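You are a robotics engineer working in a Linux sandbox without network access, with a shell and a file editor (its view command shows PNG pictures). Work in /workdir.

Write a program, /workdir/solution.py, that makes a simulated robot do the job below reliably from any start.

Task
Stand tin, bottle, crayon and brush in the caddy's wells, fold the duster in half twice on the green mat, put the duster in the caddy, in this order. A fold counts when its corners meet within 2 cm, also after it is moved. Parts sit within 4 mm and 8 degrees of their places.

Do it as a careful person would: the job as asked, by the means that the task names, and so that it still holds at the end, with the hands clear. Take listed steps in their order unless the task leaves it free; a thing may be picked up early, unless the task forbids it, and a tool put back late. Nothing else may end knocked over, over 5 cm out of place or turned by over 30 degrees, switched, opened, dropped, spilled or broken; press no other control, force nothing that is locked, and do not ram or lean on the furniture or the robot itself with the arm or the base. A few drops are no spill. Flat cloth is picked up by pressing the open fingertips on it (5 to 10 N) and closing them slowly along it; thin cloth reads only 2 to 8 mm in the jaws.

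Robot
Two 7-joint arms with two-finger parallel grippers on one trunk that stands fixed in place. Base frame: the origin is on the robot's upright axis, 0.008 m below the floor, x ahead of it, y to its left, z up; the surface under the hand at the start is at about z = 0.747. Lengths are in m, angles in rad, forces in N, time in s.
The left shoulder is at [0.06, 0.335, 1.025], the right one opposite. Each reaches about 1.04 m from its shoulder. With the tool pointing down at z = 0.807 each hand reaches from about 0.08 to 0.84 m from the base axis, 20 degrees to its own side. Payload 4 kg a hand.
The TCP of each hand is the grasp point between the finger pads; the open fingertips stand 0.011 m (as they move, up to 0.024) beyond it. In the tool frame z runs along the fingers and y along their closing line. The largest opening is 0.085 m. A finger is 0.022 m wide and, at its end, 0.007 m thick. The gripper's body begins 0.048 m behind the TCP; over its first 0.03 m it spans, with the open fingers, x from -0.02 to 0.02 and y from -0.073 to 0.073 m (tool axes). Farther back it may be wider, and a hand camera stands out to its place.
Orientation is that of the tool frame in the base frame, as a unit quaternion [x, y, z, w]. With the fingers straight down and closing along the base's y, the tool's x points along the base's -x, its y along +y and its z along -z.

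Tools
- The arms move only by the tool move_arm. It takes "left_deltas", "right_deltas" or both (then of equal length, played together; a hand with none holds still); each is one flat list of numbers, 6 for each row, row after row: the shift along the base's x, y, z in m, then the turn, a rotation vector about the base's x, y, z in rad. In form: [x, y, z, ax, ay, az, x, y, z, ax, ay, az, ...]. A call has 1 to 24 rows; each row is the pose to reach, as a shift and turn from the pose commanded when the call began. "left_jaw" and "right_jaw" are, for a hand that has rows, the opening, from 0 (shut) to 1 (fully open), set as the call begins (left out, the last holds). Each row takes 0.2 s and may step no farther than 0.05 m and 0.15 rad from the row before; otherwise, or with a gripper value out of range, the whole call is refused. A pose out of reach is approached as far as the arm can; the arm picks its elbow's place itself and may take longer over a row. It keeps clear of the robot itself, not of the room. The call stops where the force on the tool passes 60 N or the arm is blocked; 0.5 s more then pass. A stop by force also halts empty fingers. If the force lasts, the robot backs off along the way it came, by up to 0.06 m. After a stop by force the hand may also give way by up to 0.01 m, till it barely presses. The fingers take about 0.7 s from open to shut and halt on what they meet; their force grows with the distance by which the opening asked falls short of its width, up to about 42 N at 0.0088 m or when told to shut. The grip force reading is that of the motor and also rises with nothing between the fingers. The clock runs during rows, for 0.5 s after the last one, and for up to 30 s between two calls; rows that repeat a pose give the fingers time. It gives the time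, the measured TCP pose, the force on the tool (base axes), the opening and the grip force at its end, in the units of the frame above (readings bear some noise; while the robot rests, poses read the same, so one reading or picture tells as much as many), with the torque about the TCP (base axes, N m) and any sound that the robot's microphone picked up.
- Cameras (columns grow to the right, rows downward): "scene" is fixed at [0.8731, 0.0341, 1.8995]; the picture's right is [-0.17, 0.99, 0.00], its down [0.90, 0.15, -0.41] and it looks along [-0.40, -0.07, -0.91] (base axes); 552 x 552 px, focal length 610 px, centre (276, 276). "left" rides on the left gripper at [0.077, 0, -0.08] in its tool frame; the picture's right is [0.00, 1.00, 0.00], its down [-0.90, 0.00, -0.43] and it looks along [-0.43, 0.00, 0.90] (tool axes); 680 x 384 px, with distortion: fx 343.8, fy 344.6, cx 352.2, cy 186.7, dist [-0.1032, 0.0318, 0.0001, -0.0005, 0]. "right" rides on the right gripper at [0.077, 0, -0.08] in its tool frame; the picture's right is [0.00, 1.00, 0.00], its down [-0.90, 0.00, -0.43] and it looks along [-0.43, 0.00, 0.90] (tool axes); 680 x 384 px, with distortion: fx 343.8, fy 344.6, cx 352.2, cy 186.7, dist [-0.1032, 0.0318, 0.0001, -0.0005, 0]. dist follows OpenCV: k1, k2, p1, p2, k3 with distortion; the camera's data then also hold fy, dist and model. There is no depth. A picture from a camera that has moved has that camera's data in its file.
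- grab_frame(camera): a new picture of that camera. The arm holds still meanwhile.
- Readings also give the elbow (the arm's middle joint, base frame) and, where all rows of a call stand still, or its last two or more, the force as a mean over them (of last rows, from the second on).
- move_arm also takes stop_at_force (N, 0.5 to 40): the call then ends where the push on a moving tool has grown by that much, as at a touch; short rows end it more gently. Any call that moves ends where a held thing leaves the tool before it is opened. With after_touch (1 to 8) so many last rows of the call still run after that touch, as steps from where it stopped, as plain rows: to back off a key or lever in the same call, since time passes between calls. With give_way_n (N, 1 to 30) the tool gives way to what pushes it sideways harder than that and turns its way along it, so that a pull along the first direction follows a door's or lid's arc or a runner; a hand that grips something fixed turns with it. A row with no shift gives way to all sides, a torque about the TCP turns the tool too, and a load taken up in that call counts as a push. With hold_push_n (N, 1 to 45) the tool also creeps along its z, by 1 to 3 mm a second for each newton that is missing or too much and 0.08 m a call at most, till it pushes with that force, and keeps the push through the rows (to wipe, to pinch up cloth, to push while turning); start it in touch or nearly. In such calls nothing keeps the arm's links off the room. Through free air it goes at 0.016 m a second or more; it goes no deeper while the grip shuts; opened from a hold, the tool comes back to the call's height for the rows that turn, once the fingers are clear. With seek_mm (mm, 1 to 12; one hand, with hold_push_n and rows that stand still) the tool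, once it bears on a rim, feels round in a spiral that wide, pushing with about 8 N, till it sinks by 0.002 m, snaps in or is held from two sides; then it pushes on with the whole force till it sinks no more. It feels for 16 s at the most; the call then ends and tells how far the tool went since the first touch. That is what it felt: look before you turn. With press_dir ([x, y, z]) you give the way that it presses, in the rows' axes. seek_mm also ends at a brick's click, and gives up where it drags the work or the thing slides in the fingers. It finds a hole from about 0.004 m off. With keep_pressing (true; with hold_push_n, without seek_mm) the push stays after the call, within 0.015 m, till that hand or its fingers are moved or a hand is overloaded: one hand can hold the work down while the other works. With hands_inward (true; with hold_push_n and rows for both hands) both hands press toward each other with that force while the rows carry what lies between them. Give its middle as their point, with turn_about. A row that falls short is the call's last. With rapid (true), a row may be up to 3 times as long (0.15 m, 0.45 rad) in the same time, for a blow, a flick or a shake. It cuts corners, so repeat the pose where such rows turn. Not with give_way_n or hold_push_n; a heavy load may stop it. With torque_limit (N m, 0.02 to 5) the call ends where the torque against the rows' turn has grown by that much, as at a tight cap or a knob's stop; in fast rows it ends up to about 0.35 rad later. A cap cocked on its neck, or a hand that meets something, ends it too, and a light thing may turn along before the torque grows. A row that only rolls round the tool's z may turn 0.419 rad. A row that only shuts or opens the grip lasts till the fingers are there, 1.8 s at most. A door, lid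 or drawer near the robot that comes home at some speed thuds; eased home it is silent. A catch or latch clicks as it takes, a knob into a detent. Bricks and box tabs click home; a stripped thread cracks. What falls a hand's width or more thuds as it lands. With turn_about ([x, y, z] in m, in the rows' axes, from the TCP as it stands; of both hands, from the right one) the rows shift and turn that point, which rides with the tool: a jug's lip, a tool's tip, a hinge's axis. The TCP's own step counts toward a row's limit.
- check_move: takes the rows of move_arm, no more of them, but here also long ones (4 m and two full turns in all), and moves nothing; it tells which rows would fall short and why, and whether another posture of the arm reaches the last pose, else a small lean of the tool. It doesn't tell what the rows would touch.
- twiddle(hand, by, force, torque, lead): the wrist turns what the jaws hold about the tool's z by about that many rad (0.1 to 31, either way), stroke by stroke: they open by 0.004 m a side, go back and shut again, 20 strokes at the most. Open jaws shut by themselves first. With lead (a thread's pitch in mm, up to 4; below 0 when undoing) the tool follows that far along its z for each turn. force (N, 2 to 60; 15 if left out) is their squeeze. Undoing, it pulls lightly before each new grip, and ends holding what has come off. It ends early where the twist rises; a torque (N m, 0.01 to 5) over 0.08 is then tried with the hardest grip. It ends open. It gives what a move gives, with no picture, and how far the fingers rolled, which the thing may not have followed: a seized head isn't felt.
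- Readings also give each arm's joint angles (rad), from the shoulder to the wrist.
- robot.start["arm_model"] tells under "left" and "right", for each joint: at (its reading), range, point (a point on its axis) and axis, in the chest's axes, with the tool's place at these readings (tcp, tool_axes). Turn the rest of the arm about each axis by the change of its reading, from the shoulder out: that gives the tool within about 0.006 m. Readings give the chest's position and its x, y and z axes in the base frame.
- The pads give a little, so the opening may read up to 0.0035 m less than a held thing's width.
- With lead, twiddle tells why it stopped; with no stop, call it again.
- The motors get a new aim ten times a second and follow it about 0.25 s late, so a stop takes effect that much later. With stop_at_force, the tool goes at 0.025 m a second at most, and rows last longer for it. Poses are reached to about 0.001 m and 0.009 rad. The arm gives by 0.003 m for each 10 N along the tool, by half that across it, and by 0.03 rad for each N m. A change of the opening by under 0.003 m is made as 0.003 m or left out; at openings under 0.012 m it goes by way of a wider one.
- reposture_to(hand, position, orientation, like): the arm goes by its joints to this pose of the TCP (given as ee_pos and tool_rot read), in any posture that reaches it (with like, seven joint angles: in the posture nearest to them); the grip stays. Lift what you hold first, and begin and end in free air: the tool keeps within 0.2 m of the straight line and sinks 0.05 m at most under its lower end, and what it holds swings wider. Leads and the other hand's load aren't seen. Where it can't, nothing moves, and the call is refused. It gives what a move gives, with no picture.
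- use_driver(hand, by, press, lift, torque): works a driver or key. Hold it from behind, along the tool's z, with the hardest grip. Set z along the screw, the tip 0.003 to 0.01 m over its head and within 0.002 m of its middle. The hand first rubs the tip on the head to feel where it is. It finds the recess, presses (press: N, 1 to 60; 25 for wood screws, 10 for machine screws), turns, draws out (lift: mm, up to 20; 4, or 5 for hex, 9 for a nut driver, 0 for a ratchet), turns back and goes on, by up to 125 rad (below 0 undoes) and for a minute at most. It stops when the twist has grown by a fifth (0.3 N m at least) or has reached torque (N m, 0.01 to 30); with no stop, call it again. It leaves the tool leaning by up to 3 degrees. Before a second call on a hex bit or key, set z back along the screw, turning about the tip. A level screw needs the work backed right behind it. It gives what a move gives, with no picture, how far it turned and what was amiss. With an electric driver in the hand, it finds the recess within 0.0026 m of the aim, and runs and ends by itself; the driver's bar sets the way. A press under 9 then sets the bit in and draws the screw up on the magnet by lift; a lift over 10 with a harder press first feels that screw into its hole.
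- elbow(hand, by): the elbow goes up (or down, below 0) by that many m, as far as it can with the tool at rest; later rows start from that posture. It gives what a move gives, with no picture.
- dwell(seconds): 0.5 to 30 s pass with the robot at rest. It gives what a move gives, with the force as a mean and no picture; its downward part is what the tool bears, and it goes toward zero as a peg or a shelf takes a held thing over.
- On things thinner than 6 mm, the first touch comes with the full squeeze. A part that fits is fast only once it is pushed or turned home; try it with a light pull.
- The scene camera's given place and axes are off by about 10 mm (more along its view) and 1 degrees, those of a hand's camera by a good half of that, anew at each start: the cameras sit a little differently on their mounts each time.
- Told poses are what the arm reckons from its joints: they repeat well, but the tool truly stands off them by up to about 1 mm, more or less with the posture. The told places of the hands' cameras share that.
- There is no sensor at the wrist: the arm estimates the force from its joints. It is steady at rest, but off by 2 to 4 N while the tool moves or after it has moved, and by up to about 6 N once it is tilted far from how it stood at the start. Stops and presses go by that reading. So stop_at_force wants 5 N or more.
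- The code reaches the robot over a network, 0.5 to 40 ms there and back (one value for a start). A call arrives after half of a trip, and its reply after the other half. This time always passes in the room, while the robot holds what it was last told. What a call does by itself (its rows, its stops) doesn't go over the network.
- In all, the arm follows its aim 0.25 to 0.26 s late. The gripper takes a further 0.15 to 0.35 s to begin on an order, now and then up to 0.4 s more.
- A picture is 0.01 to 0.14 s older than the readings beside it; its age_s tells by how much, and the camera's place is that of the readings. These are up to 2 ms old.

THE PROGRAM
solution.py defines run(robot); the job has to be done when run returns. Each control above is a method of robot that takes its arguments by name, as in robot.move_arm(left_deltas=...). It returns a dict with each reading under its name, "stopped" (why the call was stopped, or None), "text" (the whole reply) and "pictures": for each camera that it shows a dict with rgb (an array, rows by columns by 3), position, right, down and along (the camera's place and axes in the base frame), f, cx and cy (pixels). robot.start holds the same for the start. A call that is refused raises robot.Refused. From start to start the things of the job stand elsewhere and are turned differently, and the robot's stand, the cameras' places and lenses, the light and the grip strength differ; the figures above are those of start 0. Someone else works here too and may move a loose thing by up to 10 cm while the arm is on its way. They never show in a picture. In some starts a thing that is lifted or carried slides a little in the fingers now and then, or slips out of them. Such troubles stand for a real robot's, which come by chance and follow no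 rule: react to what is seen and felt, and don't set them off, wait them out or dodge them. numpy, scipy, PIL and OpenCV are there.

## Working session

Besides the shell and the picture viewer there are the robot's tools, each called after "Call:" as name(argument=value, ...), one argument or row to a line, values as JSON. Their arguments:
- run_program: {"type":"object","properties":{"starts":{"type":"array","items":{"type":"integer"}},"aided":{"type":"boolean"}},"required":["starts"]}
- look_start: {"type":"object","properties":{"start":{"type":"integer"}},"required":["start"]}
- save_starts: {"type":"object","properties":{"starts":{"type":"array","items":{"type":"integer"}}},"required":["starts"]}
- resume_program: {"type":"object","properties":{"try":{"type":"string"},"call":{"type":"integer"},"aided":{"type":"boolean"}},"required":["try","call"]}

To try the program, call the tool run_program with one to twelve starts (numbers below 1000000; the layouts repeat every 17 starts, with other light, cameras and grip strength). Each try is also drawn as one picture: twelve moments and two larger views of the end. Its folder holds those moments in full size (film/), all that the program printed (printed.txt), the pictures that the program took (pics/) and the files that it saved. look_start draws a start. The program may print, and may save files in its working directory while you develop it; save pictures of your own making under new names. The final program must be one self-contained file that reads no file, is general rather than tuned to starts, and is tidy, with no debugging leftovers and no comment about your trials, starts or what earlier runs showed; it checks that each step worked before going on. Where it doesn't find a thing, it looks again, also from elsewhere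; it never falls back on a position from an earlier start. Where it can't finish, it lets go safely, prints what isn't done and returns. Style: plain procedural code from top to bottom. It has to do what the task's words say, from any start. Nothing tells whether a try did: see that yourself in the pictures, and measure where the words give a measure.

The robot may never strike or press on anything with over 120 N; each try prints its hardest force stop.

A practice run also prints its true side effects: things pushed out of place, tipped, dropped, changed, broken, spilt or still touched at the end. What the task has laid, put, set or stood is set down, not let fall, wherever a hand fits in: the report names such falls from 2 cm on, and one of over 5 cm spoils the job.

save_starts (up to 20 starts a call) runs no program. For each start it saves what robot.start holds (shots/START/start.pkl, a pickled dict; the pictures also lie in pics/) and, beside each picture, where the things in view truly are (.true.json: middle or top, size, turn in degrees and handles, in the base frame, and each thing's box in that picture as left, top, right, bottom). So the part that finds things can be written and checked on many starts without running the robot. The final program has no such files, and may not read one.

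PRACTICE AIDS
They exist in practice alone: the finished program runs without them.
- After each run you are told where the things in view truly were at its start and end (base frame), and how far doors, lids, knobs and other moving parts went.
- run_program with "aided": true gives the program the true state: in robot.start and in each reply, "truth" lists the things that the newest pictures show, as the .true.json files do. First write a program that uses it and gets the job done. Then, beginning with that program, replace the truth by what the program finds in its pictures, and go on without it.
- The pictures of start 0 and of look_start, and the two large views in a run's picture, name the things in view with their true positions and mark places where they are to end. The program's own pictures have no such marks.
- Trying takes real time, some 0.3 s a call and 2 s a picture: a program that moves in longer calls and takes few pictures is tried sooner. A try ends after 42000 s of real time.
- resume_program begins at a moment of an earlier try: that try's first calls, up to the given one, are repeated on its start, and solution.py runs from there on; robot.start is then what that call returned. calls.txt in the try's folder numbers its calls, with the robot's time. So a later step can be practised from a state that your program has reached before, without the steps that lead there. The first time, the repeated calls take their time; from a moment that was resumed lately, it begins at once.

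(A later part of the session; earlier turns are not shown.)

```bash
cd /workdir; cat dev/g_air.py
```

```text
# ---------------------------------------------------------------- shaking the duster out

def hem_ridges(sight):
    """Places just inside the outline, each with the bearing that leads inward; first those likeliest to be on a bare hem, a little way from a corner."""
    line, choices = sight["line"], []
    shades = [cv2.GaussianBlur(contrast_image(view), (0, 0), 1.0) for view in sight["views"]]
    for i in range(0, len(line), 4):
        middle, along, stray = fit_line(np.take(line, i + np.arange(-13, 14), axis=0, mode="wrap"))
        inward = np.cross(UP, along)
        patch = middle + np.array([a * along + b * inward for a in np.arange(-0.026, 0.027, 0.003) for b in np.arange(0.006, 0.03, 0.003)])
        uneven = np.mean([np.linalg.norm(sample(shade, project(view, patch)).std(0)) for view, shade in zip(sight["views"], shades)])
        nearness = max((np.sqrt(corner["rating"]) * np.interp(np.linalg.norm(middle - corner["tip"]), [0.04, 0.07, 0.11, 0.14], [0, 1, 1, 0])
                        for corner in sight["corners"] if max(unit(middle - corner["tip"]) @ side for side in corner["sides"]) > 0.97), default=0.0)
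        choices.append(((0.1 + nearness) / np.sqrt(1 + (stray / 0.001) ** 2 + (uneven / 4) ** 2), middle + 0.017 * inward, bearing(-inward)))
    return [choice[1:] for choice in sorted(choices, key=lambda choice: -choice[0])]


def side_pose(point, around, distance, dip=0.0):
    """The pose from which the right hand's camera, beneath the hand, looks across at the point from this far and this far around."""
    axes = tool_axes(0.3 * around - np.pi / 2, dip - LEVEL)
    return point - distance * heading(np.pi / 2 + around) + (0.2 * dip - 0.06) * UP - axes @ [0.077, 0, -0.08], axes


def lowest_point(views, centre, half, step):
    """The lowest point of the hanging duster within this box, as all these pictures agree on it; or None."""
    grid = centre + np.stack(np.meshgrid(*[np.arange(-each, each + step / 2, step) for each in half], indexing="ij"), -1)
    solid = np.all([sample(colours(view)["cloth aloft"], project(view, grid)) > 0.1 for view in views], 0)
    points = grid[solid & largest_patch(ndimage.binary_dilation(solid))]
    if len(points) < 50 or points[:, 2].min() < grid[..., 2].min() + step:
        return None
    return points[points[:, 2] < points[:, 2].min() + 0.003].mean(0)


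def take_lowest_corner():
    """Close the right hand on the lowest corner of the duster that hangs from the left. Tells whether it holds it."""
    middle, axes = at_height(fingertips("left"), 0.32), tool_axes(-np.pi / 2, -LEVEL)
    reposture("right", *side_pose(middle, 0.0, 0.34), like=[0.0, 0.6, 0.0, 1.7, -1.4, 1.5, -0.6])
    for spin in (0.0, 0.9, -1.8):
        if not go("right", *side_pose(middle, 0.0, 0.34), JAW) or spin and not carry_cloth(["left"], [(middle, HANG, spin, 0.0)], wait=8):
            return False
        views = [look("right")]
        tip = lowest_point(views, middle, (0.15, 0, 0.16), 0.003)
        show('far', tip)  # DBG
        if tip is None:
            return False
        for around, dip in ((0.55, 0.25), (0.0, 0.6), (-0.55, 0.25)):
            go("right", *side_pose(tip, around, 0.25, dip), wait=2)
            views.append(look("right"))
        for short in (0.07, 0.0):
            tip = lowest_point(views + ([] if short else [look("right")]), tip, (0.09, 0.11, 0.07), 0.002)
            if tip is None or not go("right", *holding_at(tip + (0.015 - short / 3) * UP + (0.035 - short) * axes[:, 2], axes), speed=0.12, wait=2):
                return False
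        look("right"); show('in jaws', tip)  # DBG
        set_jaw("right", 0.03, wait=3)
        look("right"); show('half', tip)  # DBG
        set_jaw("right", 0.0)
        print('ACT', 'c' if holds_cloth("right") else 'o')  # DBG
        if holds_cloth("right"):
            return True
    return False


def holding_at(point, axes):
    """The tool pose that has the shut fingertips at this point."""
    return point - tip_reach(0) * axes[:, 2], axes


def hand_over(top):
    """Raise the right hand's corner to this point, the duster's other end coming down, and let that go.

    The right hand ends pointing so far down that one hem hangs straight from its fingertips. Tells whether it held."""
    upper, lower = fingertips("left"), fingertips("right")
    aside = top + [-0.05, 0.2, -0.16]
    if not move(speed=0.16, wait=1,
                left=[holding_at((upper + aside) / 2 + [-0.06, 0.08, 0], tool_axes(-0.5, 0.7)), holding_at(aside, tool_axes(-1.0, 0.7))],
                right=[holding_at((lower + top) / 2, turn([LEVEL, 0, 0]) @ tool_axes(0.0)), holding_at(top, tool_axes(np.pi / 2, STOOP))]):
        return False
    set_jaw("left", JAW)
    shift("left", [0.02, 0.05, 0.06])
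    return holds_cloth("right")


def run_down_hem():
    """Put the left hand's fingers loosely round the hem under the right hand's corner, slide them down to the next corner and close them.

    Tells whether both hands hold."""
    def oc(tag):  # DBG
        look("left"); show(tag, None); c = tr('duster', 'own_corners'); p, a = tool_pose("left")  # DBG
        if np.ndim(c): print('      C', mm((c[np.argmax(c[:, 2])] - fingertips("right")) @ tool_pose("right")[1]), 'BD', mm((c[np.argsort(c[:, 2])[1:3]] - fingertips("left")) @ a).tolist())  # DBG
    corner, hem = fingertips("right") + np.array([[0.015, 0, -0.033], [-0.011, 0, -0.005]]) @ tool_pose("right")[1].T
    entry, axes = hem + [0, -0.019, -0.018], tool_axes(-np.pi / 2, LEVEL)
    if not go("left", *holding_at(entry + [0, 0.11, 0], axes), 0.04, wait=3):
        return False
    if not go("left", *holding_at(entry, axes), speed=0.08, wait=1):
        return False
    oc('round')  # DBG
    set_jaw("left", 0.007)
    for point in (entry - 0.05 * UP, corner + [0, 0.045, 0.035 - SIDE]):
        if not any(go("left", *holding_at(point, axes), 0.007, speed=0.07) for _ in range(3)):
            return False
    set_jaw("left", 0.0)
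    oc('shut')  # DBG
    return all(map(holds_cloth, HANDS))


def lay_by_hem():
    """Swing the hem that the hands hold from upright to level, lay the duster out away from the robot, and let go.

    The left hand holds some way inside the hem, so it keeps lower in the air and farther back on the mat."""
    work, ahead = S["work"], heading(S["work"][2])
    chord, start = fingertips("left") - fingertips("right"), (fingertips("left") + fingertips("right")) / 2
    steps = [(start + part * (placed(work, [-0.12, 0, 0.42]) - start), part, UP) for part in np.linspace(0, 1, 7)[1:]]
    drops = [(placed(work, [0.135 - back, 0, height]), 1.0, outside) for back, height, outside in (
        (0.35, 0.33, UP), (0.33, 0.29, UP), (0.24, 0.22, UP), (0.02, 0.03, ahead), (0.0, 0.012, ahead))]
    for marks in (steps, drops):
        paths = {hand: [] for hand in HANDS}
        for middle, part, outside in marks:
            level = np.cross(UP, ahead) - 0.17 * outside
            half = np.linalg.norm(chord) / 2 * unit(np.sin(part * np.pi / 2) * level + np.cos(part * np.pi / 2) * unit(chord))
            lean = STOOP * np.cross(heading(np.pi / 2 - part * np.pi / 4), UP)
            for hand, axes in (("left", tool_axes(part * work[2] - np.pi / 2, LEVEL * (1 - part))),
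                               ("right", turn(lean) @ tool_axes(np.pi / 2 + part * (work[2] - 0.75 * np.pi)))):
                point = middle - SENSE[hand] * half
                paths[hand].append(reaching_pose(hand, point, point[2] - S["table"] - 0.006, axes) if part > 0.6 else holding_at(point, axes))
        if not (move(speed=0.1, wait=2, **paths) and all(map(holds_cloth, HANDS))):
            return
    release(["left"], 0.05 * ahead)


def shake_out(spot, ridge):
    """Hang the duster from this place, take its lowest corner and the next one, and lay it out by the hem between them."""
    place = at_height([0.56, max(S["work"][1] - 0.05, 0.1)], 0)
    park("right")
    if (take_cloth({"left": (spot, ridge)}, 0.0, either_way=False) and hang_up(["left"], -wrist_yaw("left"), place, HANG)
            and take_lowest_corner() and hand_over(place + [-0.08, 0, 0.51]) and run_down_hem()):
        print('ACT h')  # DBG
        lay_by_hem()
```

```bash
cd /workdir; cat dev/g_spread.py dev/z_run.py dev/x_dbg.py
```

```text
# ---------------------------------------------------------------- spreading the duster

def corner_toward(sight, out):
    """The corner at which the outline reaches farthest along `out`, or None where it ends blunt."""
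    farthest = (sight["line"] @ out).max(initial=-1)
    pointed = [corner for corner in sight["corners"] if corner["pointed"] and corner["tip"] @ out > farthest - 0.008 and corner["inward"] @ out < -0.85]
    return max(pointed, key=lambda corner: corner["rating"], default=None)


def fetch_duster(sight):
    """Lift the duster by any place at which the fingers have room, and lay it on the workplace."""
    spots = level_grid(sight["line"].mean(0), 0.2, 0.015, 0).reshape(-1, 3)
    border = sight["line"][:, :2].astype(np.float32)
    inside = np.array([cv2.pointPolygonTest(border, (float(x), float(y)), True) for x, y, _ in spots])
    for spot in spots[np.argsort(-inside)[:np.sum(inside > 0.012)]]:
        for hand in sorted(HANDS, key=lambda each: np.linalg.norm(spot - SHOULDER[each])):
            for ridge in bearing(spot - SHOULDER[hand]) + np.array([0, 0.8, -0.8]):
                if ground(spot) < CADDY_TOP and pinch_axes(hand, spot, ridge) is not None:
                    print('   fetch', hand)  # DBG
                    park(other_hand(hand))
                    if take_cloth({hand: (spot, ridge)}, 0.0):
                        direction = heading(S["work"][2] + 0.8)
                        lay_out([hand], 0.0, at_height(S["work"], 0) + 0.19 * direction, direction, 0.24, over=0.18)
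                    return


def lay_anew(sight, choice):
    """Shake the duster out, lifting it by one of the best places at its edge; where the left hand finds none, fetch it first."""
    ridges = [(spot, ridge) for spot, ridge in hem_ridges(sight) if abs(wrap(ridge - bearing(spot - SHOULDER["left"]) + 0.25)) < 2.6
              and not ground(spot) and pinch_axes("left", spot, ridge, either_way=False) is not None]
    if len(ridges) > 5:
        shake_out(*ridges[2 * choice])
    else:
        fetch_duster(sight)
    put_down()


def put_down():
    """Lay down what the hands still hold of the duster, let go, and draw the fingers out of it."""
    if all(map(holds_cloth, HANDS)) and fingertips("right")[2] > S["table"] + 0.11:
        set_jaw("left", 0.03)
    holding = [hand for hand in HANDS if holds_cloth(hand)]
    for hand in set(HANDS) - set(holding):
        shift(hand, 0.01 * UP * (fingertips(hand)[2] < S["table"] + 0.06) - 0.07 * tool_pose(hand)[1][:, 2] * [1, 1, 0], speed=0.08)
        if holding:
            park(hand)
    if not holding:
        return
    height = max(fingertips(hand)[2] - S["table"] for hand in holding)
    middle = np.mean([fingertips(hand) for hand in holding], 0)
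    if height > 0.11 or ground(middle):
        way = heading(S["work"][2]) * (0.13 if local(S["work"], middle)[0] < 0.06 else -0.13)
        centre = at_height(S["work"], 0)
        carry_cloth(holding, [(middle, np.clip(height, 0.3, 0.45), 0, 0), (centre - way, 0.3, 0, 0), (centre + way, 0.012, 0, 0)], speed=0.15)
    elif height > 0.02:
        move(speed=0.08, **{hand: [reaching_pose(hand, fingertips(hand), 0.01, tool_pose(hand)[1])] for hand in holding})
    unpinch(holding)


def diagonals(sight):
    """The four directions in which the corners of a nearly open duster should point, anticlockwise."""
    angle = np.radians(cv2.minAreaRect((1000 * sight["line"][:, :2]).astype(np.float32))[2])
    return [heading(angle + np.pi / 4 + quarter * np.pi / 2) for quarter in range(4)]


def dog_ear(sight, out):
    """For the corner of the nearly open duster that should point along `out`: where it is folded, how deep, and the way it unfolds."""
    line = sight["line"]
    line = line[np.linalg.norm(line - line[np.argmax(line @ out)], axis=1) < 0.12]
    frame = [0, 0, bearing(out) - np.pi / 4]
    square = placed(frame, local(frame, line).max(0))
    gaps = np.linalg.norm(line - square, axis=1)
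    near = line[gaps < gaps.min() + 0.004].mean(0)
    return near, gaps.min(), unit((square - near) * [1, 1, 0] + 0.01 * out)


def pull_flat(ways):
    """Draw two opposite corners apart, each from a start to an end."""
    ways = dict(zip(hands_for(ways[0][0], ways[1][0]), ways))
    travel_both({hand: touch_pose(hand, ways[hand][0], 0.12) for hand in HANDS}, 0.0)
    drag(ways)


def spread_duster(centre, anew):
    """Get the duster to lie open and flat on the mat; with `anew` it is laid out at least once. Gives its corners, anticlockwise."""
    pulls, misses = 0, 0
    rim = placed(S["caddy"], outline(*CADDY_HALF, 0, 0, 0.01)[0])
    for round_ in range(ROUNDS):
        if S["now"]["time"] > S.get('limit', 1e9): break  # DBG
        sight = see_duster(centre)
        centre, outs, share = sight["line"].mean(0), diagonals(sight), sight["area"] / SIDE ** 2
        corners = [corner_toward(sight, out) for out in outs]
        ears = [dog_ear(sight, out) for out in outs]
        tips = np.array([corner["tip"] if corner else near + depth * out for corner, (near, depth, out) in zip(corners, ears)])
        folded = [0.0 if corner else ear[1] for corner, ear in zip(corners, ears)]
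        sides = np.linalg.norm(tips - np.roll(tips, 1, 0), axis=1)
        spans = np.linalg.norm(tips[:2] - tips[2:], axis=1)
        lenience = 0.002 * min(misses, 6)
        free = sight["clear"].all() and np.linalg.norm(sight["line"][:, None] - rim, axis=-1).min() > 0.03
        nearly = free and not anew and share > 0.82 and max(folded) < 0.012 + lenience
        print('ROUND', round_, S["now"]["time"], 'area %.2f' % share, ''.join(str(int(bool(c))) for c in corners), 'h', mm([end_height(sight["views"], ear[0], out) for ear, out in zip(ears, outs)]), 'depth', mm([e[1] for e in ears]), mm(sides), mm(spans), free, kinks() if share > .8 else '')  # DBG
        if nearly and share > 0.96 - 4 * lenience and sides.min() > SIDE - 0.008 - lenience and np.ptp(spans) < 0.008 + lenience:
            return tips
        if nearly and pulls < 2:
            ways = [(tip - (0.021 + depth) * out, tips.mean(0) + (SIDE / np.sqrt(2) - 0.019 - depth) * out)
                    for tip, depth, out in zip(tips, folded, outs)]
            for first in np.argsort(spans):
                pull_flat(ways[first::2])
            pulls, misses = pulls + 1, misses + pulls
        else:
            lay_anew(sight, round_ % 3)
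            centre, anew, pulls, misses = at_height(S["work"], 0), False, 0, misses + (share > 0.88)
    raise RuntimeError("the duster would not lie flat")


# ---------------------------------------------------------------- the job

def give_up():
    """Lower what the hands still hold till it bears, and let go of it."""
    for hand in HANDS:
        if 0.0012 < opening(hand) < 0.06:
            shift(hand, min(S["table"] + 0.01 - fingertips(hand)[2], 0) * UP, stop_at_force=6)
            let_go(hand, opening(hand))


def run(robot):
    S.clear()
    S.update(robot=robot, now=robot.start, table=TABLE_GUESS, poses={}, mount={camera: np.zeros(6) for camera in HANDS + ("scene",)})
    S.update(limit=800, redo=650, n=turn_number())  # DBG
    to_do = [f"stand the {name} in its well" for name in THINGS] + ["fold the duster twice and put it in the caddy"]
    try:
        learn_bench()
        for name in THINGS:
            stand_thing(name)
            to_do.pop(0)
        put_duster_away()
        to_do.pop(0)
        to_do += [f"stand the {name} in its well" for name in THINGS if not stands_in_well(name)]
    except (RuntimeError, robot.Refused) as trouble:
        print("Stopped:", trouble)
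        give_up()
    except Exception:  # DBG
        import traceback; traceback.print_exc(file=LOG); traceback.print_exc()  # DBG
    for hand in HANDS:
        park(hand)
    for step in to_do:
        print("Not done:", step)
    save()  # DBG


import pickle, time, sys
PICS = []
NAMES = {'tin': 'wax tin', 'bottle': 'oil bottle', 'crayon': 'filler crayon', 'brush': 'buffing brush'}
np.set_printoptions(suppress=True, linewidth=200)
def keep(view, reply):
    f = sys._getframe(2); tags = []
    while f is not None and len(tags) < 3: tags.append(f.f_code.co_name); f = f.f_back
    PICS.append(dict(view, truth=reply.get('truth'), tag='<'.join(tags), t=S['now']['time'], S={k: (dict(v) if isinstance(v, dict) else v) for k, v in S.items() if k not in ('robot', 'now', 'truth', 'oc')}))
    for t in reply.get('truth') or []:
        S.setdefault('truth', {})[t['name'] + ('' if 'centre' in t else ' top')] = t
def tr(name, key=None):
    t = S.get('truth', {}).get(NAMES.get(name, name))
    if t is None: return np.nan if key else ''
    return np.array(t[key]) if key else ' '.join(str(t[k]) for k in ('centre', 'yaw', 'tilt', 'own_corners', 'lies_open') if k in t)
def save():
    pickle.dump(PICS, open('pics.pkl', 'wb'))
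def say(tag, h):
    n = S['now']
    extra = [l for l in n['text'].split('\n') if not l.startswith(('left_', 'right_', 'time', 'chest', 'left joints', 'right joints'))]
    print(tag, n['time'], h, n[h + '_ee_pos'], 'F', n[h + '_ft_force'], 'w', n[h + '_gripper_width'], 'gf', n[h + '_gripper_force'], 'q', np.round(n[h + '_joint angles'], 1).tolist(), [e[:150] for e in extra] or '')
_print = print
LOG = open('log.txt', 'w')
def print(*a):
    _print('%3d' % len(PICS), *a, file=LOG, flush=True)

MOVES = open('moves.txt', 'w')
def trace(paths):
    n = S['now']
    for h in paths: _print(len(PICS), n['time'], h, n[h + '_ee_pos'], np.round(n[h + '_joint angles'], 1).tolist(), n[h + '_ft_force'], n[h + '_gripper_width'], file=MOVES, flush=True)

def ortho(views, centre, half, n=360):
    g = level_grid(centre, half, 2 * half / n, 0.001)[:n, :n][::-1, ::-1]
    num = den = 0
    for k, v in enumerate(views):
        px = project(v, g); w = (sample(unhidden(v), px) + 1e-3) * sample(np.ones(v['rgb'].shape[:2]), px) * (1 if k == 0 else 1e-2)
        num = num + sample(v['rgb'], px) * w[..., None]; den = den + w[..., None]
    a = np.ascontiguousarray((num / np.maximum(den, 1e-9)).astype(np.uint8))
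    return a, lambda p: (int((centre[1] + half - p[1]) / (2 * half) * n - .5), int((centre[0] + half - p[0]) / (2 * half) * n - .5))
def sketch(s, centre, half):
    if half > .3 and len(s['line']): centre = (s['line'].max(0) + s['line'].min(0)) / 2; half = max(.13, np.ptp(s['line'], axis=0).max() / 2 + .03)
    a, px = ortho(s['views'], centre, half)
    for p in s['line'][::2]: cv2.circle(a, px(p), 0, (0, 255, 255))
    for c in s['corners']: cv2.circle(a, px(c['tip']), 3, (255, 0, 0)); cv2.putText(a, '%d' % (100 * c['rating']), px(c['tip']), 0, .45, (255, 255, 255))
    oc = tr('duster', 'own_corners')
    if np.ndim(oc):
        for p in oc: cv2.drawMarker(a, px(p), (0, 0, 255), cv2.MARKER_CROSS, 7)
        for c in s['corners']:
            if c['rating'] > .08: print('      corner', c['tip'][:2].round(3), 'r %.2f' % c['rating'], np.round(c['info'], 1), np.round(c['lengths'], 2), 'd %.0f' % (1000 * np.linalg.norm(oc - c['tip'], axis=1).min()))
    print('  duster area %.4f' % s['area'], tr('duster'))
    cv2.putText(a, str(len(PICS)), (3, 14), 0, .5, (255, 255, 255))
    cv2.imwrite('d%03d.png' % len(PICS), a[..., ::-1])
def peek():
    a = look('scene')['rgb']; a = cv2.resize(a[60:500, 80:520], (360, 360), interpolation=cv2.INTER_AREA)
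    print('  peek', [opening(h) for h in HANDS], tr('duster'))
    cv2.putText(a, str(len(PICS)), (3, 14), 0, .5, (255, 255, 255)); cv2.imwrite('d%03d.png' % len(PICS), a[..., ::-1])
def resume(robot):
    import glob
    d = min((pickle.load(open(f, 'rb')) for f in glob.glob('/workdir/dev/rp/*.pkl')), key=lambda d: abs(d['t'] - robot.start['time']) / 100 + np.linalg.norm(d['p'] - robot.start['left_ee_pos']))
    S.clear(); S.update(d['S']); S.update(robot=robot, now=robot.start); S.setdefault('grip', {})
def snap(hand, p, half=0.06):
    v = look(hand); c = project(v, p); r = int(half * v['f'] / np.linalg.norm(p - v['position']))
    a = cv2.getRectSubPix(v['rgb'], (2 * r, 2 * r), (float(c[0]), float(c[1]))); a = cv2.resize(a, (360, 360), interpolation=cv2.INTER_CUBIC)
    cv2.putText(a, str(len(PICS)), (3, 14), 0, .5, (255, 255, 255)); cv2.imwrite('d%03d.png' % len(PICS), a[..., ::-1])
def gaps():
    c = tr('duster', 'own_corners')
    if not np.ndim(c): return ''
    return 'gaps %s z %s' % ([int(1000 * np.linalg.norm(c[i] - c[j])) for i, j in ((0, 1), (2, 3), (1, 2), (3, 0), (0, 2), (1, 3))], (1000 * (c[:, 2] - S['table'])).round())
def mm(a): return np.round(1000 * np.array(a)).astype(int)
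def peek():
    v = look('scene'); p = tr('duster', 'centre'); c = project(v, p); r = int(0.22 * v['f'] / np.linalg.norm(p - v['position']))
    a = cv2.getRectSubPix(v['rgb'], (2 * r, 2 * r), (float(c[0]), float(c[1]))); a = cv2.resize(a, (360, 360), interpolation=cv2.INTER_CUBIC)
    print('  peek', [opening(h) for h in HANDS], gaps())
    cv2.putText(a, str(len(PICS)), (3, 14), 0, .5, (255, 255, 255)); cv2.imwrite('d%03d.png' % len(PICS), a[..., ::-1])
def own(out):
    c = tr('duster', 'own_corners')
    return mm(local([*c.mean(0)[:2], bearing(out)], c)).tolist() if np.ndim(c) else ''
def turn_number():
    import os
    k = len(os.listdir('/workdir/dev/count')); open('/workdir/dev/count/%d' % k, 'w'); return k
def watcher(origin, way):
    frame = [*origin[:2], bearing(way)]
    def oc(tag, hand='scene', half=0.07):
        peek() if hand == 'scene' else snap(hand, fingertips(hand), half)
        c = tr('duster', 'own_corners')
        print('  ', tag, mm(local(frame, c)).tolist() if np.ndim(c) else '', [opening(h) for h in HANDS])
    return oc
def kinks():
    c = tr('duster', 'own_corners')
    if not np.ndim(c): return ''
    d = c[0] - c.mean(0)
    r = min((least_squares(lambda p: (p[:2] + SIDE / 2 ** .5 * np.array([heading(p[2] + sg * k * np.pi / 2)[:2] for k in range(4)]) - c[:, :2]).ravel(), np.r_[c.mean(0)[:2], bearing(d)], loss='cauchy', f_scale=.005) for sg in (1, -1)), key=lambda r: r.cost)
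    return ' '.join('%d/%d' % (1000 * e, 1000 * z) for e, z in zip(np.linalg.norm(r.fun.reshape(4, 2), axis=1), c[:, 2] - S['table']))
def peek():
    v = look('scene'); p = tr('duster', 'centre'); p = p if np.ndim(p) else at_height(S['work'], 0); c = project(v, p); r = int(0.25 * v['f'] / np.linalg.norm(p - v['position']))
    a = cv2.getRectSubPix(v['rgb'], (2 * r, 2 * r), (float(c[0]), float(c[1]))); a = cv2.resize(a, (360, 360), interpolation=cv2.INTER_CUBIC)
    print('  peek', [opening(h) for h in HANDS], gaps())
    cv2.putText(a, str(len(PICS)), (3, 14), 0, .5, (255, 255, 255)); cv2.imwrite('d%03d.png' % len(PICS), a[..., ::-1])
def show(tag, p):
    v = PICS[-1]; a = v['rgb'].copy(); c = tr('duster', 'own_corners')
    if np.ndim(c):
        for q in project(v, c): cv2.drawMarker(a, (int(q[0]), int(q[1])), (0, 0, 255), cv2.MARKER_CROSS, 7)
    if p is not None: cv2.circle(a, tuple(int(x) for x in project(v, p)), 4, (255, 0, 0))
    print('  ', tag, None if p is None else mm(p - S['table'] * UP), '' if p is None or not np.ndim(c) else 'err %s next %d' % (mm(p - c[np.argmin(c[:, 2])]), 1000 * np.diff(np.sort(c[:, 2]))[0]), [opening(h) for h in HANDS])
    a = np.ascontiguousarray(a[:360, 172:532][::(1 if v['down'][2] < 0.5 else -1), ::(1 if v['down'][2] < 0.5 else -1)]); cv2.putText(a, '%d %s' % (len(PICS), tag), (3, 14), 0, .5, (255, 255, 255)); cv2.imwrite('d%03d.png' % len(PICS), a[..., ::-1])
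VARS = [dict(pitch=0.75, depth=0.02, gape=0.03, off=0.05), dict(pitch=0.4, depth=0.015, gape=0.04, off=0.05), dict(pitch=0.75, depth=0.01, gape=0.04, off=0.05)]
```

```bash
cd /workdir; cat dev/h_fold.py
```

```text
# ---------------------------------------------------------------- folding the duster

def bounds(sight, along):
    """The middle of the smallest rectangle round the outline, that of its axes which is nearest to `along`, and its size along and across that."""
    angle = np.radians(cv2.minAreaRect((1000 * sight["line"][:, :2]).astype(np.float32))[2])
    frame = [0, 0, bearing(along) + wrap(angle - bearing(along), np.pi / 2)]
    points = local(frame, sight["line"])
    return placed(frame, (points.min(0) + points.max(0)) / 2), heading(frame[2]), np.ptp(points, axis=0)[:2]


def fold_once(tips):
    """Lift the open duster by its middle line, so that its halves hang together, and lay them down as one.

    The crease comes toward the robot, and the right hand keeps hold of it. Gives the sight of it and the way the crease faces, or None."""
    aside = workplace([0.56, 0.19, 0])[1]
    centre = at_height(workplace([0.48 + 0.45 * aside, aside, 0]), 0)
    middles = (tips + np.roll(tips, 1, 0)) / 2
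    k = np.argmax(local(S["work"], middles)[:, 1])
    line = middles[k] - middles[k - 2]
    along, crease = unit(line + np.cross(UP, middles[k - 1] - middles[k - 3])), -heading(bearing(centre + [0.2, 0, 0]))
    spin = wrap(bearing(crease) - np.pi / 2 - bearing(along))
    ridges = {hand: (tips.mean(0) - SENSE[hand] * (line @ along / 2 - 0.035) * along, bearing(along)) for hand in HANDS}
    if not (take_cloth(ridges, spin, either_way=False) and lay_out(HANDS, spin, centre + 0.06 * crease, crease, SIDE / 2 - 0.02, comb=0.04, roll=0.45, over=0.01)):
        return None
    release(["left"], 0.045 * crease)
    travel("left", *overlook("left", centre), JAW)
    sight = read_duster([look("left")], centre, 0.36)
    if sight["area"] < 0.38 * SIDE ** 2:
        return None
    _, crease, size = bounds(sight, crease)
    print('FOLD1', size.round(3), 'area %.3f' % (sight["area"] / SIDE ** 2), gaps())  # DBG
    return (sight, crease) if np.hypot(2 * size[0] - SIDE, size[1] - SIDE) < 0.03 else None


def farthest(line, out):
    """The tip of an outline along `out`; where two layers end a little apart, the point between their tips."""
    return np.mean([line[np.argmax(line @ heading(bearing(out) + aside))] for aside in (-0.5, 0.5)], 0)


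def corner_of(hand, near, first, second):
    """The outermost corner of the layers near this place along two directions, from the hand's camera; or None."""
    line = read_duster([look(hand)], near, 0.08)["line"]
    if not len(line):
        return None
    line = line[np.linalg.norm(line - line[np.argmax(line @ (first + second))], axis=1) < 0.035]
    return at_height((line @ first).max() * first + (line @ second).max() * second, 0)


def corner_on_pad(hand, out):
    """How far the corner that lies on the finger toward `out` reaches up its pad, and beyond its middle; or None."""
    (place, axes), view = tool_pose(hand), look(hand)
    beyond, depth = [each.ravel() for each in np.meshgrid(np.arange(-0.004, 0.045, 0.0005), np.arange(0.004, 0.04, 0.0005))]
    pad = np.stack([beyond, np.full_like(depth, np.sign(axes[:, 1] @ out) * (opening(hand) / 2 - 0.002)), tip_reach(opening(hand)) - depth], 1)
    cloth = sample(colours(view)["cloth"], project(view, place + pad @ axes.T)) > 0.9
    k = np.argmax(np.where(cloth, beyond + depth, -1))
    return (depth[k], beyond[k]) if cloth.sum() > 100 else None


def scoop_pose(spot, along, out, height=0.002, width=JAW):
    """The tool pose that leans toward `out`, with its camera toward `along` and its lower fingertip at the spot."""
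    axes = turn(SCOOP * np.cross(UP, out)) @ tool_axes(bearing(along))
    return tip_pose(spot - width / 2 * np.cos(SCOOP) * out, height, axes, width)


def scoop_jaws(hand, spot, along, out, width):
    """Bring the jaws to this opening in steps, the lower finger staying at the spot."""
    for step in np.linspace(opening(hand), width, int(abs(width - opening(hand)) / 0.015) + 2)[1:]:
        if step > opening(hand):
            go(hand, *scoop_pose(spot, along, out, 0.004, step))
        set_jaw(hand, step, wait=2 if step else 4)
        go(hand, *scoop_pose(spot, along, out, 0.004, step))


def trace_crease(corner, along, out):
    """Let the crease run through the right hand's opened fingers up to this corner, and close on it there."""
    spot = corner - 0.016 * out - 0.018 * along
    held = at_height(fingertips("right"), 0)
    scoop_jaws("right", held, along, out, 0.028)
    if not go("right", *scoop_pose(spot - 0.05 * along, along, out, width=0.028), speed=0.06, wait=1):
        return False
    corner = corner_of("right", corner, along, out)
    if corner is None:
        return False
    spot += ((corner - spot) @ along - 0.018) * along
    go("right", *scoop_pose(spot, along, out, width=0.028), speed=0.04, wait=1)
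    S['oc']('crease', "right")  # DBG
    scoop_jaws("right", spot, along, out, 0.0)
    return holds_cloth("right")


def trace_hem(spot, corner, along, out):
    """Slip a finger of the left hand under the hem where it is raised, run it along to the corner, and close on both layers.

    Gives where the corner is in the fingers, as corner_on_pad does."""
    way_in = [scoop_pose(spot + step, along, out, height) for step, height in (
        (0.08 * out, 0.1), (0.06 * out, 0.02), (0.04 * out, 0.002), (0.0, 0.002), (0.025 * along, 0.002))]
    if not (travel("left", *way_in[0], JAW) and move(speed=0.07, wait=1, left=way_in[1:])):
        return None
    corner = corner_of("left", corner, along, out)
    if corner is None:
        return None
    spot = corner - 0.012 * along - 0.015 * out
    grip = go("left", *scoop_pose(spot, along, out), speed=0.04, wait=1) and corner_on_pad("left", out)
    S['oc']('traced %s' % mm(grip or 0), "left")  # DBG
    if grip:
        scoop_jaws("left", spot, along, out, 0.0)
    return grip if holds_cloth("left") else None


def fold_again(sight, crease):
    """Take the left end of the halved duster by its crease and its loose corners, and turn that half over onto the other.

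    Tells whether the hands held it all the way."""
    way = np.cross(UP, crease)
    closed, loose, target = [farthest(sight["line"], unit(out)) for out in (crease - way, -crease - way, way - crease)]
    oc = watcher(target, way)  # DBG
    S['oc'] = oc  # DBG

    def axes(hand, angle):
        if hand == "left":
            return turn((0.6 * np.cos(angle) + 0.15) * np.cross(way, UP)) @ tool_axes(bearing(-crease))
        return turn(0.65 * np.cross(UP, crease)) @ tool_axes(bearing(-way) - angle)

    def turn_over(marks):
        goals = {"left": target - (np.clip(grip[0], 0.012, 0.021) - 0.008) * way + grip[1] * crease, "right": target - 0.017 * way + (SIDE / 2 - 0.028) * crease}
        return move(speed=0.08, wait=1, **{hand: [
            reaching_pose(hand, starts[hand] + part * (goals[hand] - starts[hand]), height, axes(hand, angle))
            for part, height, angle in marks] for hand in HANDS}) and all(map(holds_cloth, HANDS))

    travel("left", *scoop_pose(closed - 0.14 * way - 0.08 * crease, -crease, -way, 0.15))
    if not trace_crease(closed, -way, crease):
        return False
    starts = {"right": fingertips("right") + 0.01 * way - 0.02 * crease}
    go("right", *reaching_pose("right", starts["right"], 0.065, axes("right", 0.3)), speed=0.05, wait=1)
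    grip = trace_hem(starts["right"] - 0.018 * crease, loose, -crease, -way)
    if not grip:
        return False
    oc('closed', 'left')  # DBG
    starts["left"] = fingertips("left")
    if not turn_over([(0.15, 0.045, 1.0), (0.35, 0.085, 1.4), (0.55, 0.095, 1.9), (0.75, 0.07, 2.4), (0.88, 0.04, 2.8)]):
        return False
    target = corner_of("left", target, way, -crease)
    oc('aim %s' % target, 'left')  # DBG
    if target is None or not turn_over([(1.0, 0.005, 3.14)]):
        return False
    oc('down', 'left')  # DBG
    set_jaw("right", 0.016)
    go("right", *reaching_pose("right", fingertips("right") + 0.02 * crease, 0.01, axes("right", 3.14), 0.016), speed=0.05)
    go("right", *reaching_pose("right", fingertips("right") + 0.03 * crease + 0.02 * way, 0.05, axes("right", 3.14), 0.016), speed=0.05)
    oc('right off', 'left')  # DBG
    park("right")
    shift("left", 0.003 * UP, width=0.014, wait=4)
    go("left", *reaching_pose("left", fingertips("left") + 0.012 * way, 0.04, axes("left", 3.14), 0.016), speed=0.05)
    oc('away', 'left')  # DBG
    return True


def take_folded(sight, crease):
    """Raise the folded duster's closed corner with the left hand, run a finger of the right under the creases to their end, and close on it.

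    Tells whether the right hand holds all layers there."""
    way = np.cross(UP, crease)
    out, along, slant = unit(crease + way), unit(way - crease), (turn(0.15 * UP) @ way, turn(0.15 * UP) @ crease)
    closed, corner = farthest(sight["line"], -along), farthest(sight["line"], out)
    oc = watcher(farthest(sight["line"], along), way)  # DBG
    park("left")
    waiting = corner - 0.06 * way + 0.07 * crease
    reposture("right", *scoop_pose(waiting, *slant, 0.13), like=[0.9, 0.6, 0.0, 2.0, -1.0, -0.5, -1.4])
    if not (go("right", *scoop_pose(waiting, *slant, 0.08), JAW) and nip_corner("left", closed, -along, -out)):
        return False
    oc('nipped', 'left')  # DBG
    held, axes = closed - 0.005 * crease, turn(0.65 * np.cross(way, UP)) @ tool_axes(bearing(-out) - 0.15)
    go("left", *reaching_pose("left", held, 0.07, axes), speed=0.05, wait=1)
    oc('raised', 'right', 0.12)  # DBG
    line = read_duster([look("right")], corner, 0.12)["line"]
    if not (len(line) and holds_cloth("left")):
        return False
    corner = farthest(line, out)
    edge = heading(bearing(corner - held))
    entry, spot = held + 0.05 * edge - 0.014 * crease, corner - 0.016 * out + 0.008 * along
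    if not move(speed=0.06, right=[scoop_pose(place, *slant, height) for place, height in (
            (entry + 0.06 * crease + 0.03 * way, 0.02), (entry + 0.05 * crease, 0.002), (entry, 0.002), (entry, 0.002),
            (corner - 0.045 * edge - 0.018 * crease, 0.002))]):
        shift("right", 0.04 * way + 0.01 * crease + 0.003 * UP, speed=0.08)
        return False
    go("left", *reaching_pose("left", held - 0.026 * along, 0.008, axes), speed=0.05)
    oc('under', 'right', 0.1)  # DBG
    move(speed=0.04, wait=1, right=[scoop_pose(spot - 0.012 * way, *slant), scoop_pose(spot, along, out)])
    print('on pad', mm(corner_on_pad("right", out) or 0)); oc('traced', 'right')  # DBG
    scoop_jaws("right", spot, along, out, 0.0)
    set_jaw("left", 0.016)
    shift("left", -0.04 * way + 0.03 * UP, speed=0.06)
    park("left")
    if not (holds_cloth("right") and carry_cloth(["right"], [(spot - 0.025 * out, 0.045, 0.0, 0.5 * along)], speed=0.06, wait=1)):
        return False
    view = look("right")
    left_lying = sample(colours(view)["cloth"], project(view, level_grid(spot - 0.004 * out, 0.008, 0.002, 0.001))).mean()
    oc('lifted %.2f' % left_lying, 'right', 0.1)  # DBG
    if left_lying > 0.3:
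        go("right", *scoop_pose(spot, along, out, 0.006, 0.0), speed=0.06)
    return left_lying <= 0.3


def lay_in_tray(out):
    """Hang the folded duster from the held corner, which points along `out`, and draw it into the tray over a corner of the rim.

    Tells whether it lies there as it was folded."""
    hold, length, tray = at_height(fingertips("right"), 0), SIDE / np.sqrt(2) - 0.028, placed(S["caddy"], TRAY)
    direction = min((heading(S["caddy"][2] + quarter * np.pi / 4) for quarter in (1, 3)), key=lambda each: each @ out)
    lifts = [(hold - back * out, height, 0.0, roll * np.cross(UP, out)) for back, height, roll in (
        (0.01, 0.07, 0.4), (0.09, length, 0.1), (0.1, length + 0.1, 0.0))]
    spin = wrap(bearing(-direction) - bearing(out))
    if not (carry_cloth(["right"], lifts, speed=0.08, wait=2) and lay_out(
            ["right"], spin, tray + 0.072 * direction + 0.006 * np.cross(UP, direction), direction, length, roll=0.4, floor=TRAY_FLOOR + 0.002, over=0.08)):
        return False
    print('LAID', opening('right'))  # DBG
    release(["right"], 0.025 * direction)
    sight = see_duster(tray)
    size, reach = bounds(sight, direction)[2], np.abs(local(S["caddy"], sight["line"]) - TRAY)[:, :2].max()
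    print('STOWED', size.round(3), 'area %.3f' % (sight["area"] / SIDE ** 2), gaps(), round(reach, 3), 'off', mm(local([*tray[:2], bearing(direction)], bounds(sight, direction)[0])), 'turn %.0f' % np.degrees(wrap(bearing(bounds(sight, direction)[1]) - S["caddy"][2], np.pi / 2)))  # DBG
    print('   own', own(direction))  # DBG
    return np.abs(size - SIDE / 2).max() < 0.025 and reach < TRAY_HALF + 0.008


def stow_duster(sight, crease):
    """Take the twice folded duster off the mat and lay it in the tray. Tells whether it lies there as it was folded."""
    for _ in range(4):
        check_caddy([0, 0, CADDY_TOP])
        sight = see_duster(sight["line"].mean(0))
        _, crease, size = bounds(sight, crease)
        print('FOLD2', size.round(3), 'area %.3f' % (sight["area"] / SIDE ** 2), gaps(), own(np.cross(UP, crease)))  # DBG
        if np.abs(size - SIDE / 2).max() > 0.018:
            return False
        if take_folded(sight, crease):
            return lay_in_tray(unit(crease + np.cross(UP, crease)))
        put_down()
    return False


def put_duster_away():
    """Spread the duster, fold it twice and stow it; where a step goes wrong, begin again with spreading it."""
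    S["work"] = workplace([0.53, 0.12, 0])
    print('CLOTH', S["work"].round(3))  # DBG
    for attempt in range(8):
        tips = spread_duster(np.vstack([S["heap"], at_height(S["work"], 0)]).mean(0), anew=attempt > 0)
        print('FLAT', S["now"]["time"])  # DBG
        halved = fold_once(tips)
        if halved and fold_again(*halved) and stow_duster(*halved):
            return
        print('REDO', S["now"]["time"], [opening(h) for h in HANDS]); peek()  # DBG
        put_down()
        if S["now"]["time"] > S.get('redo', 1e9): break  # DBG
    raise RuntimeError("the duster would not stay folded")
```

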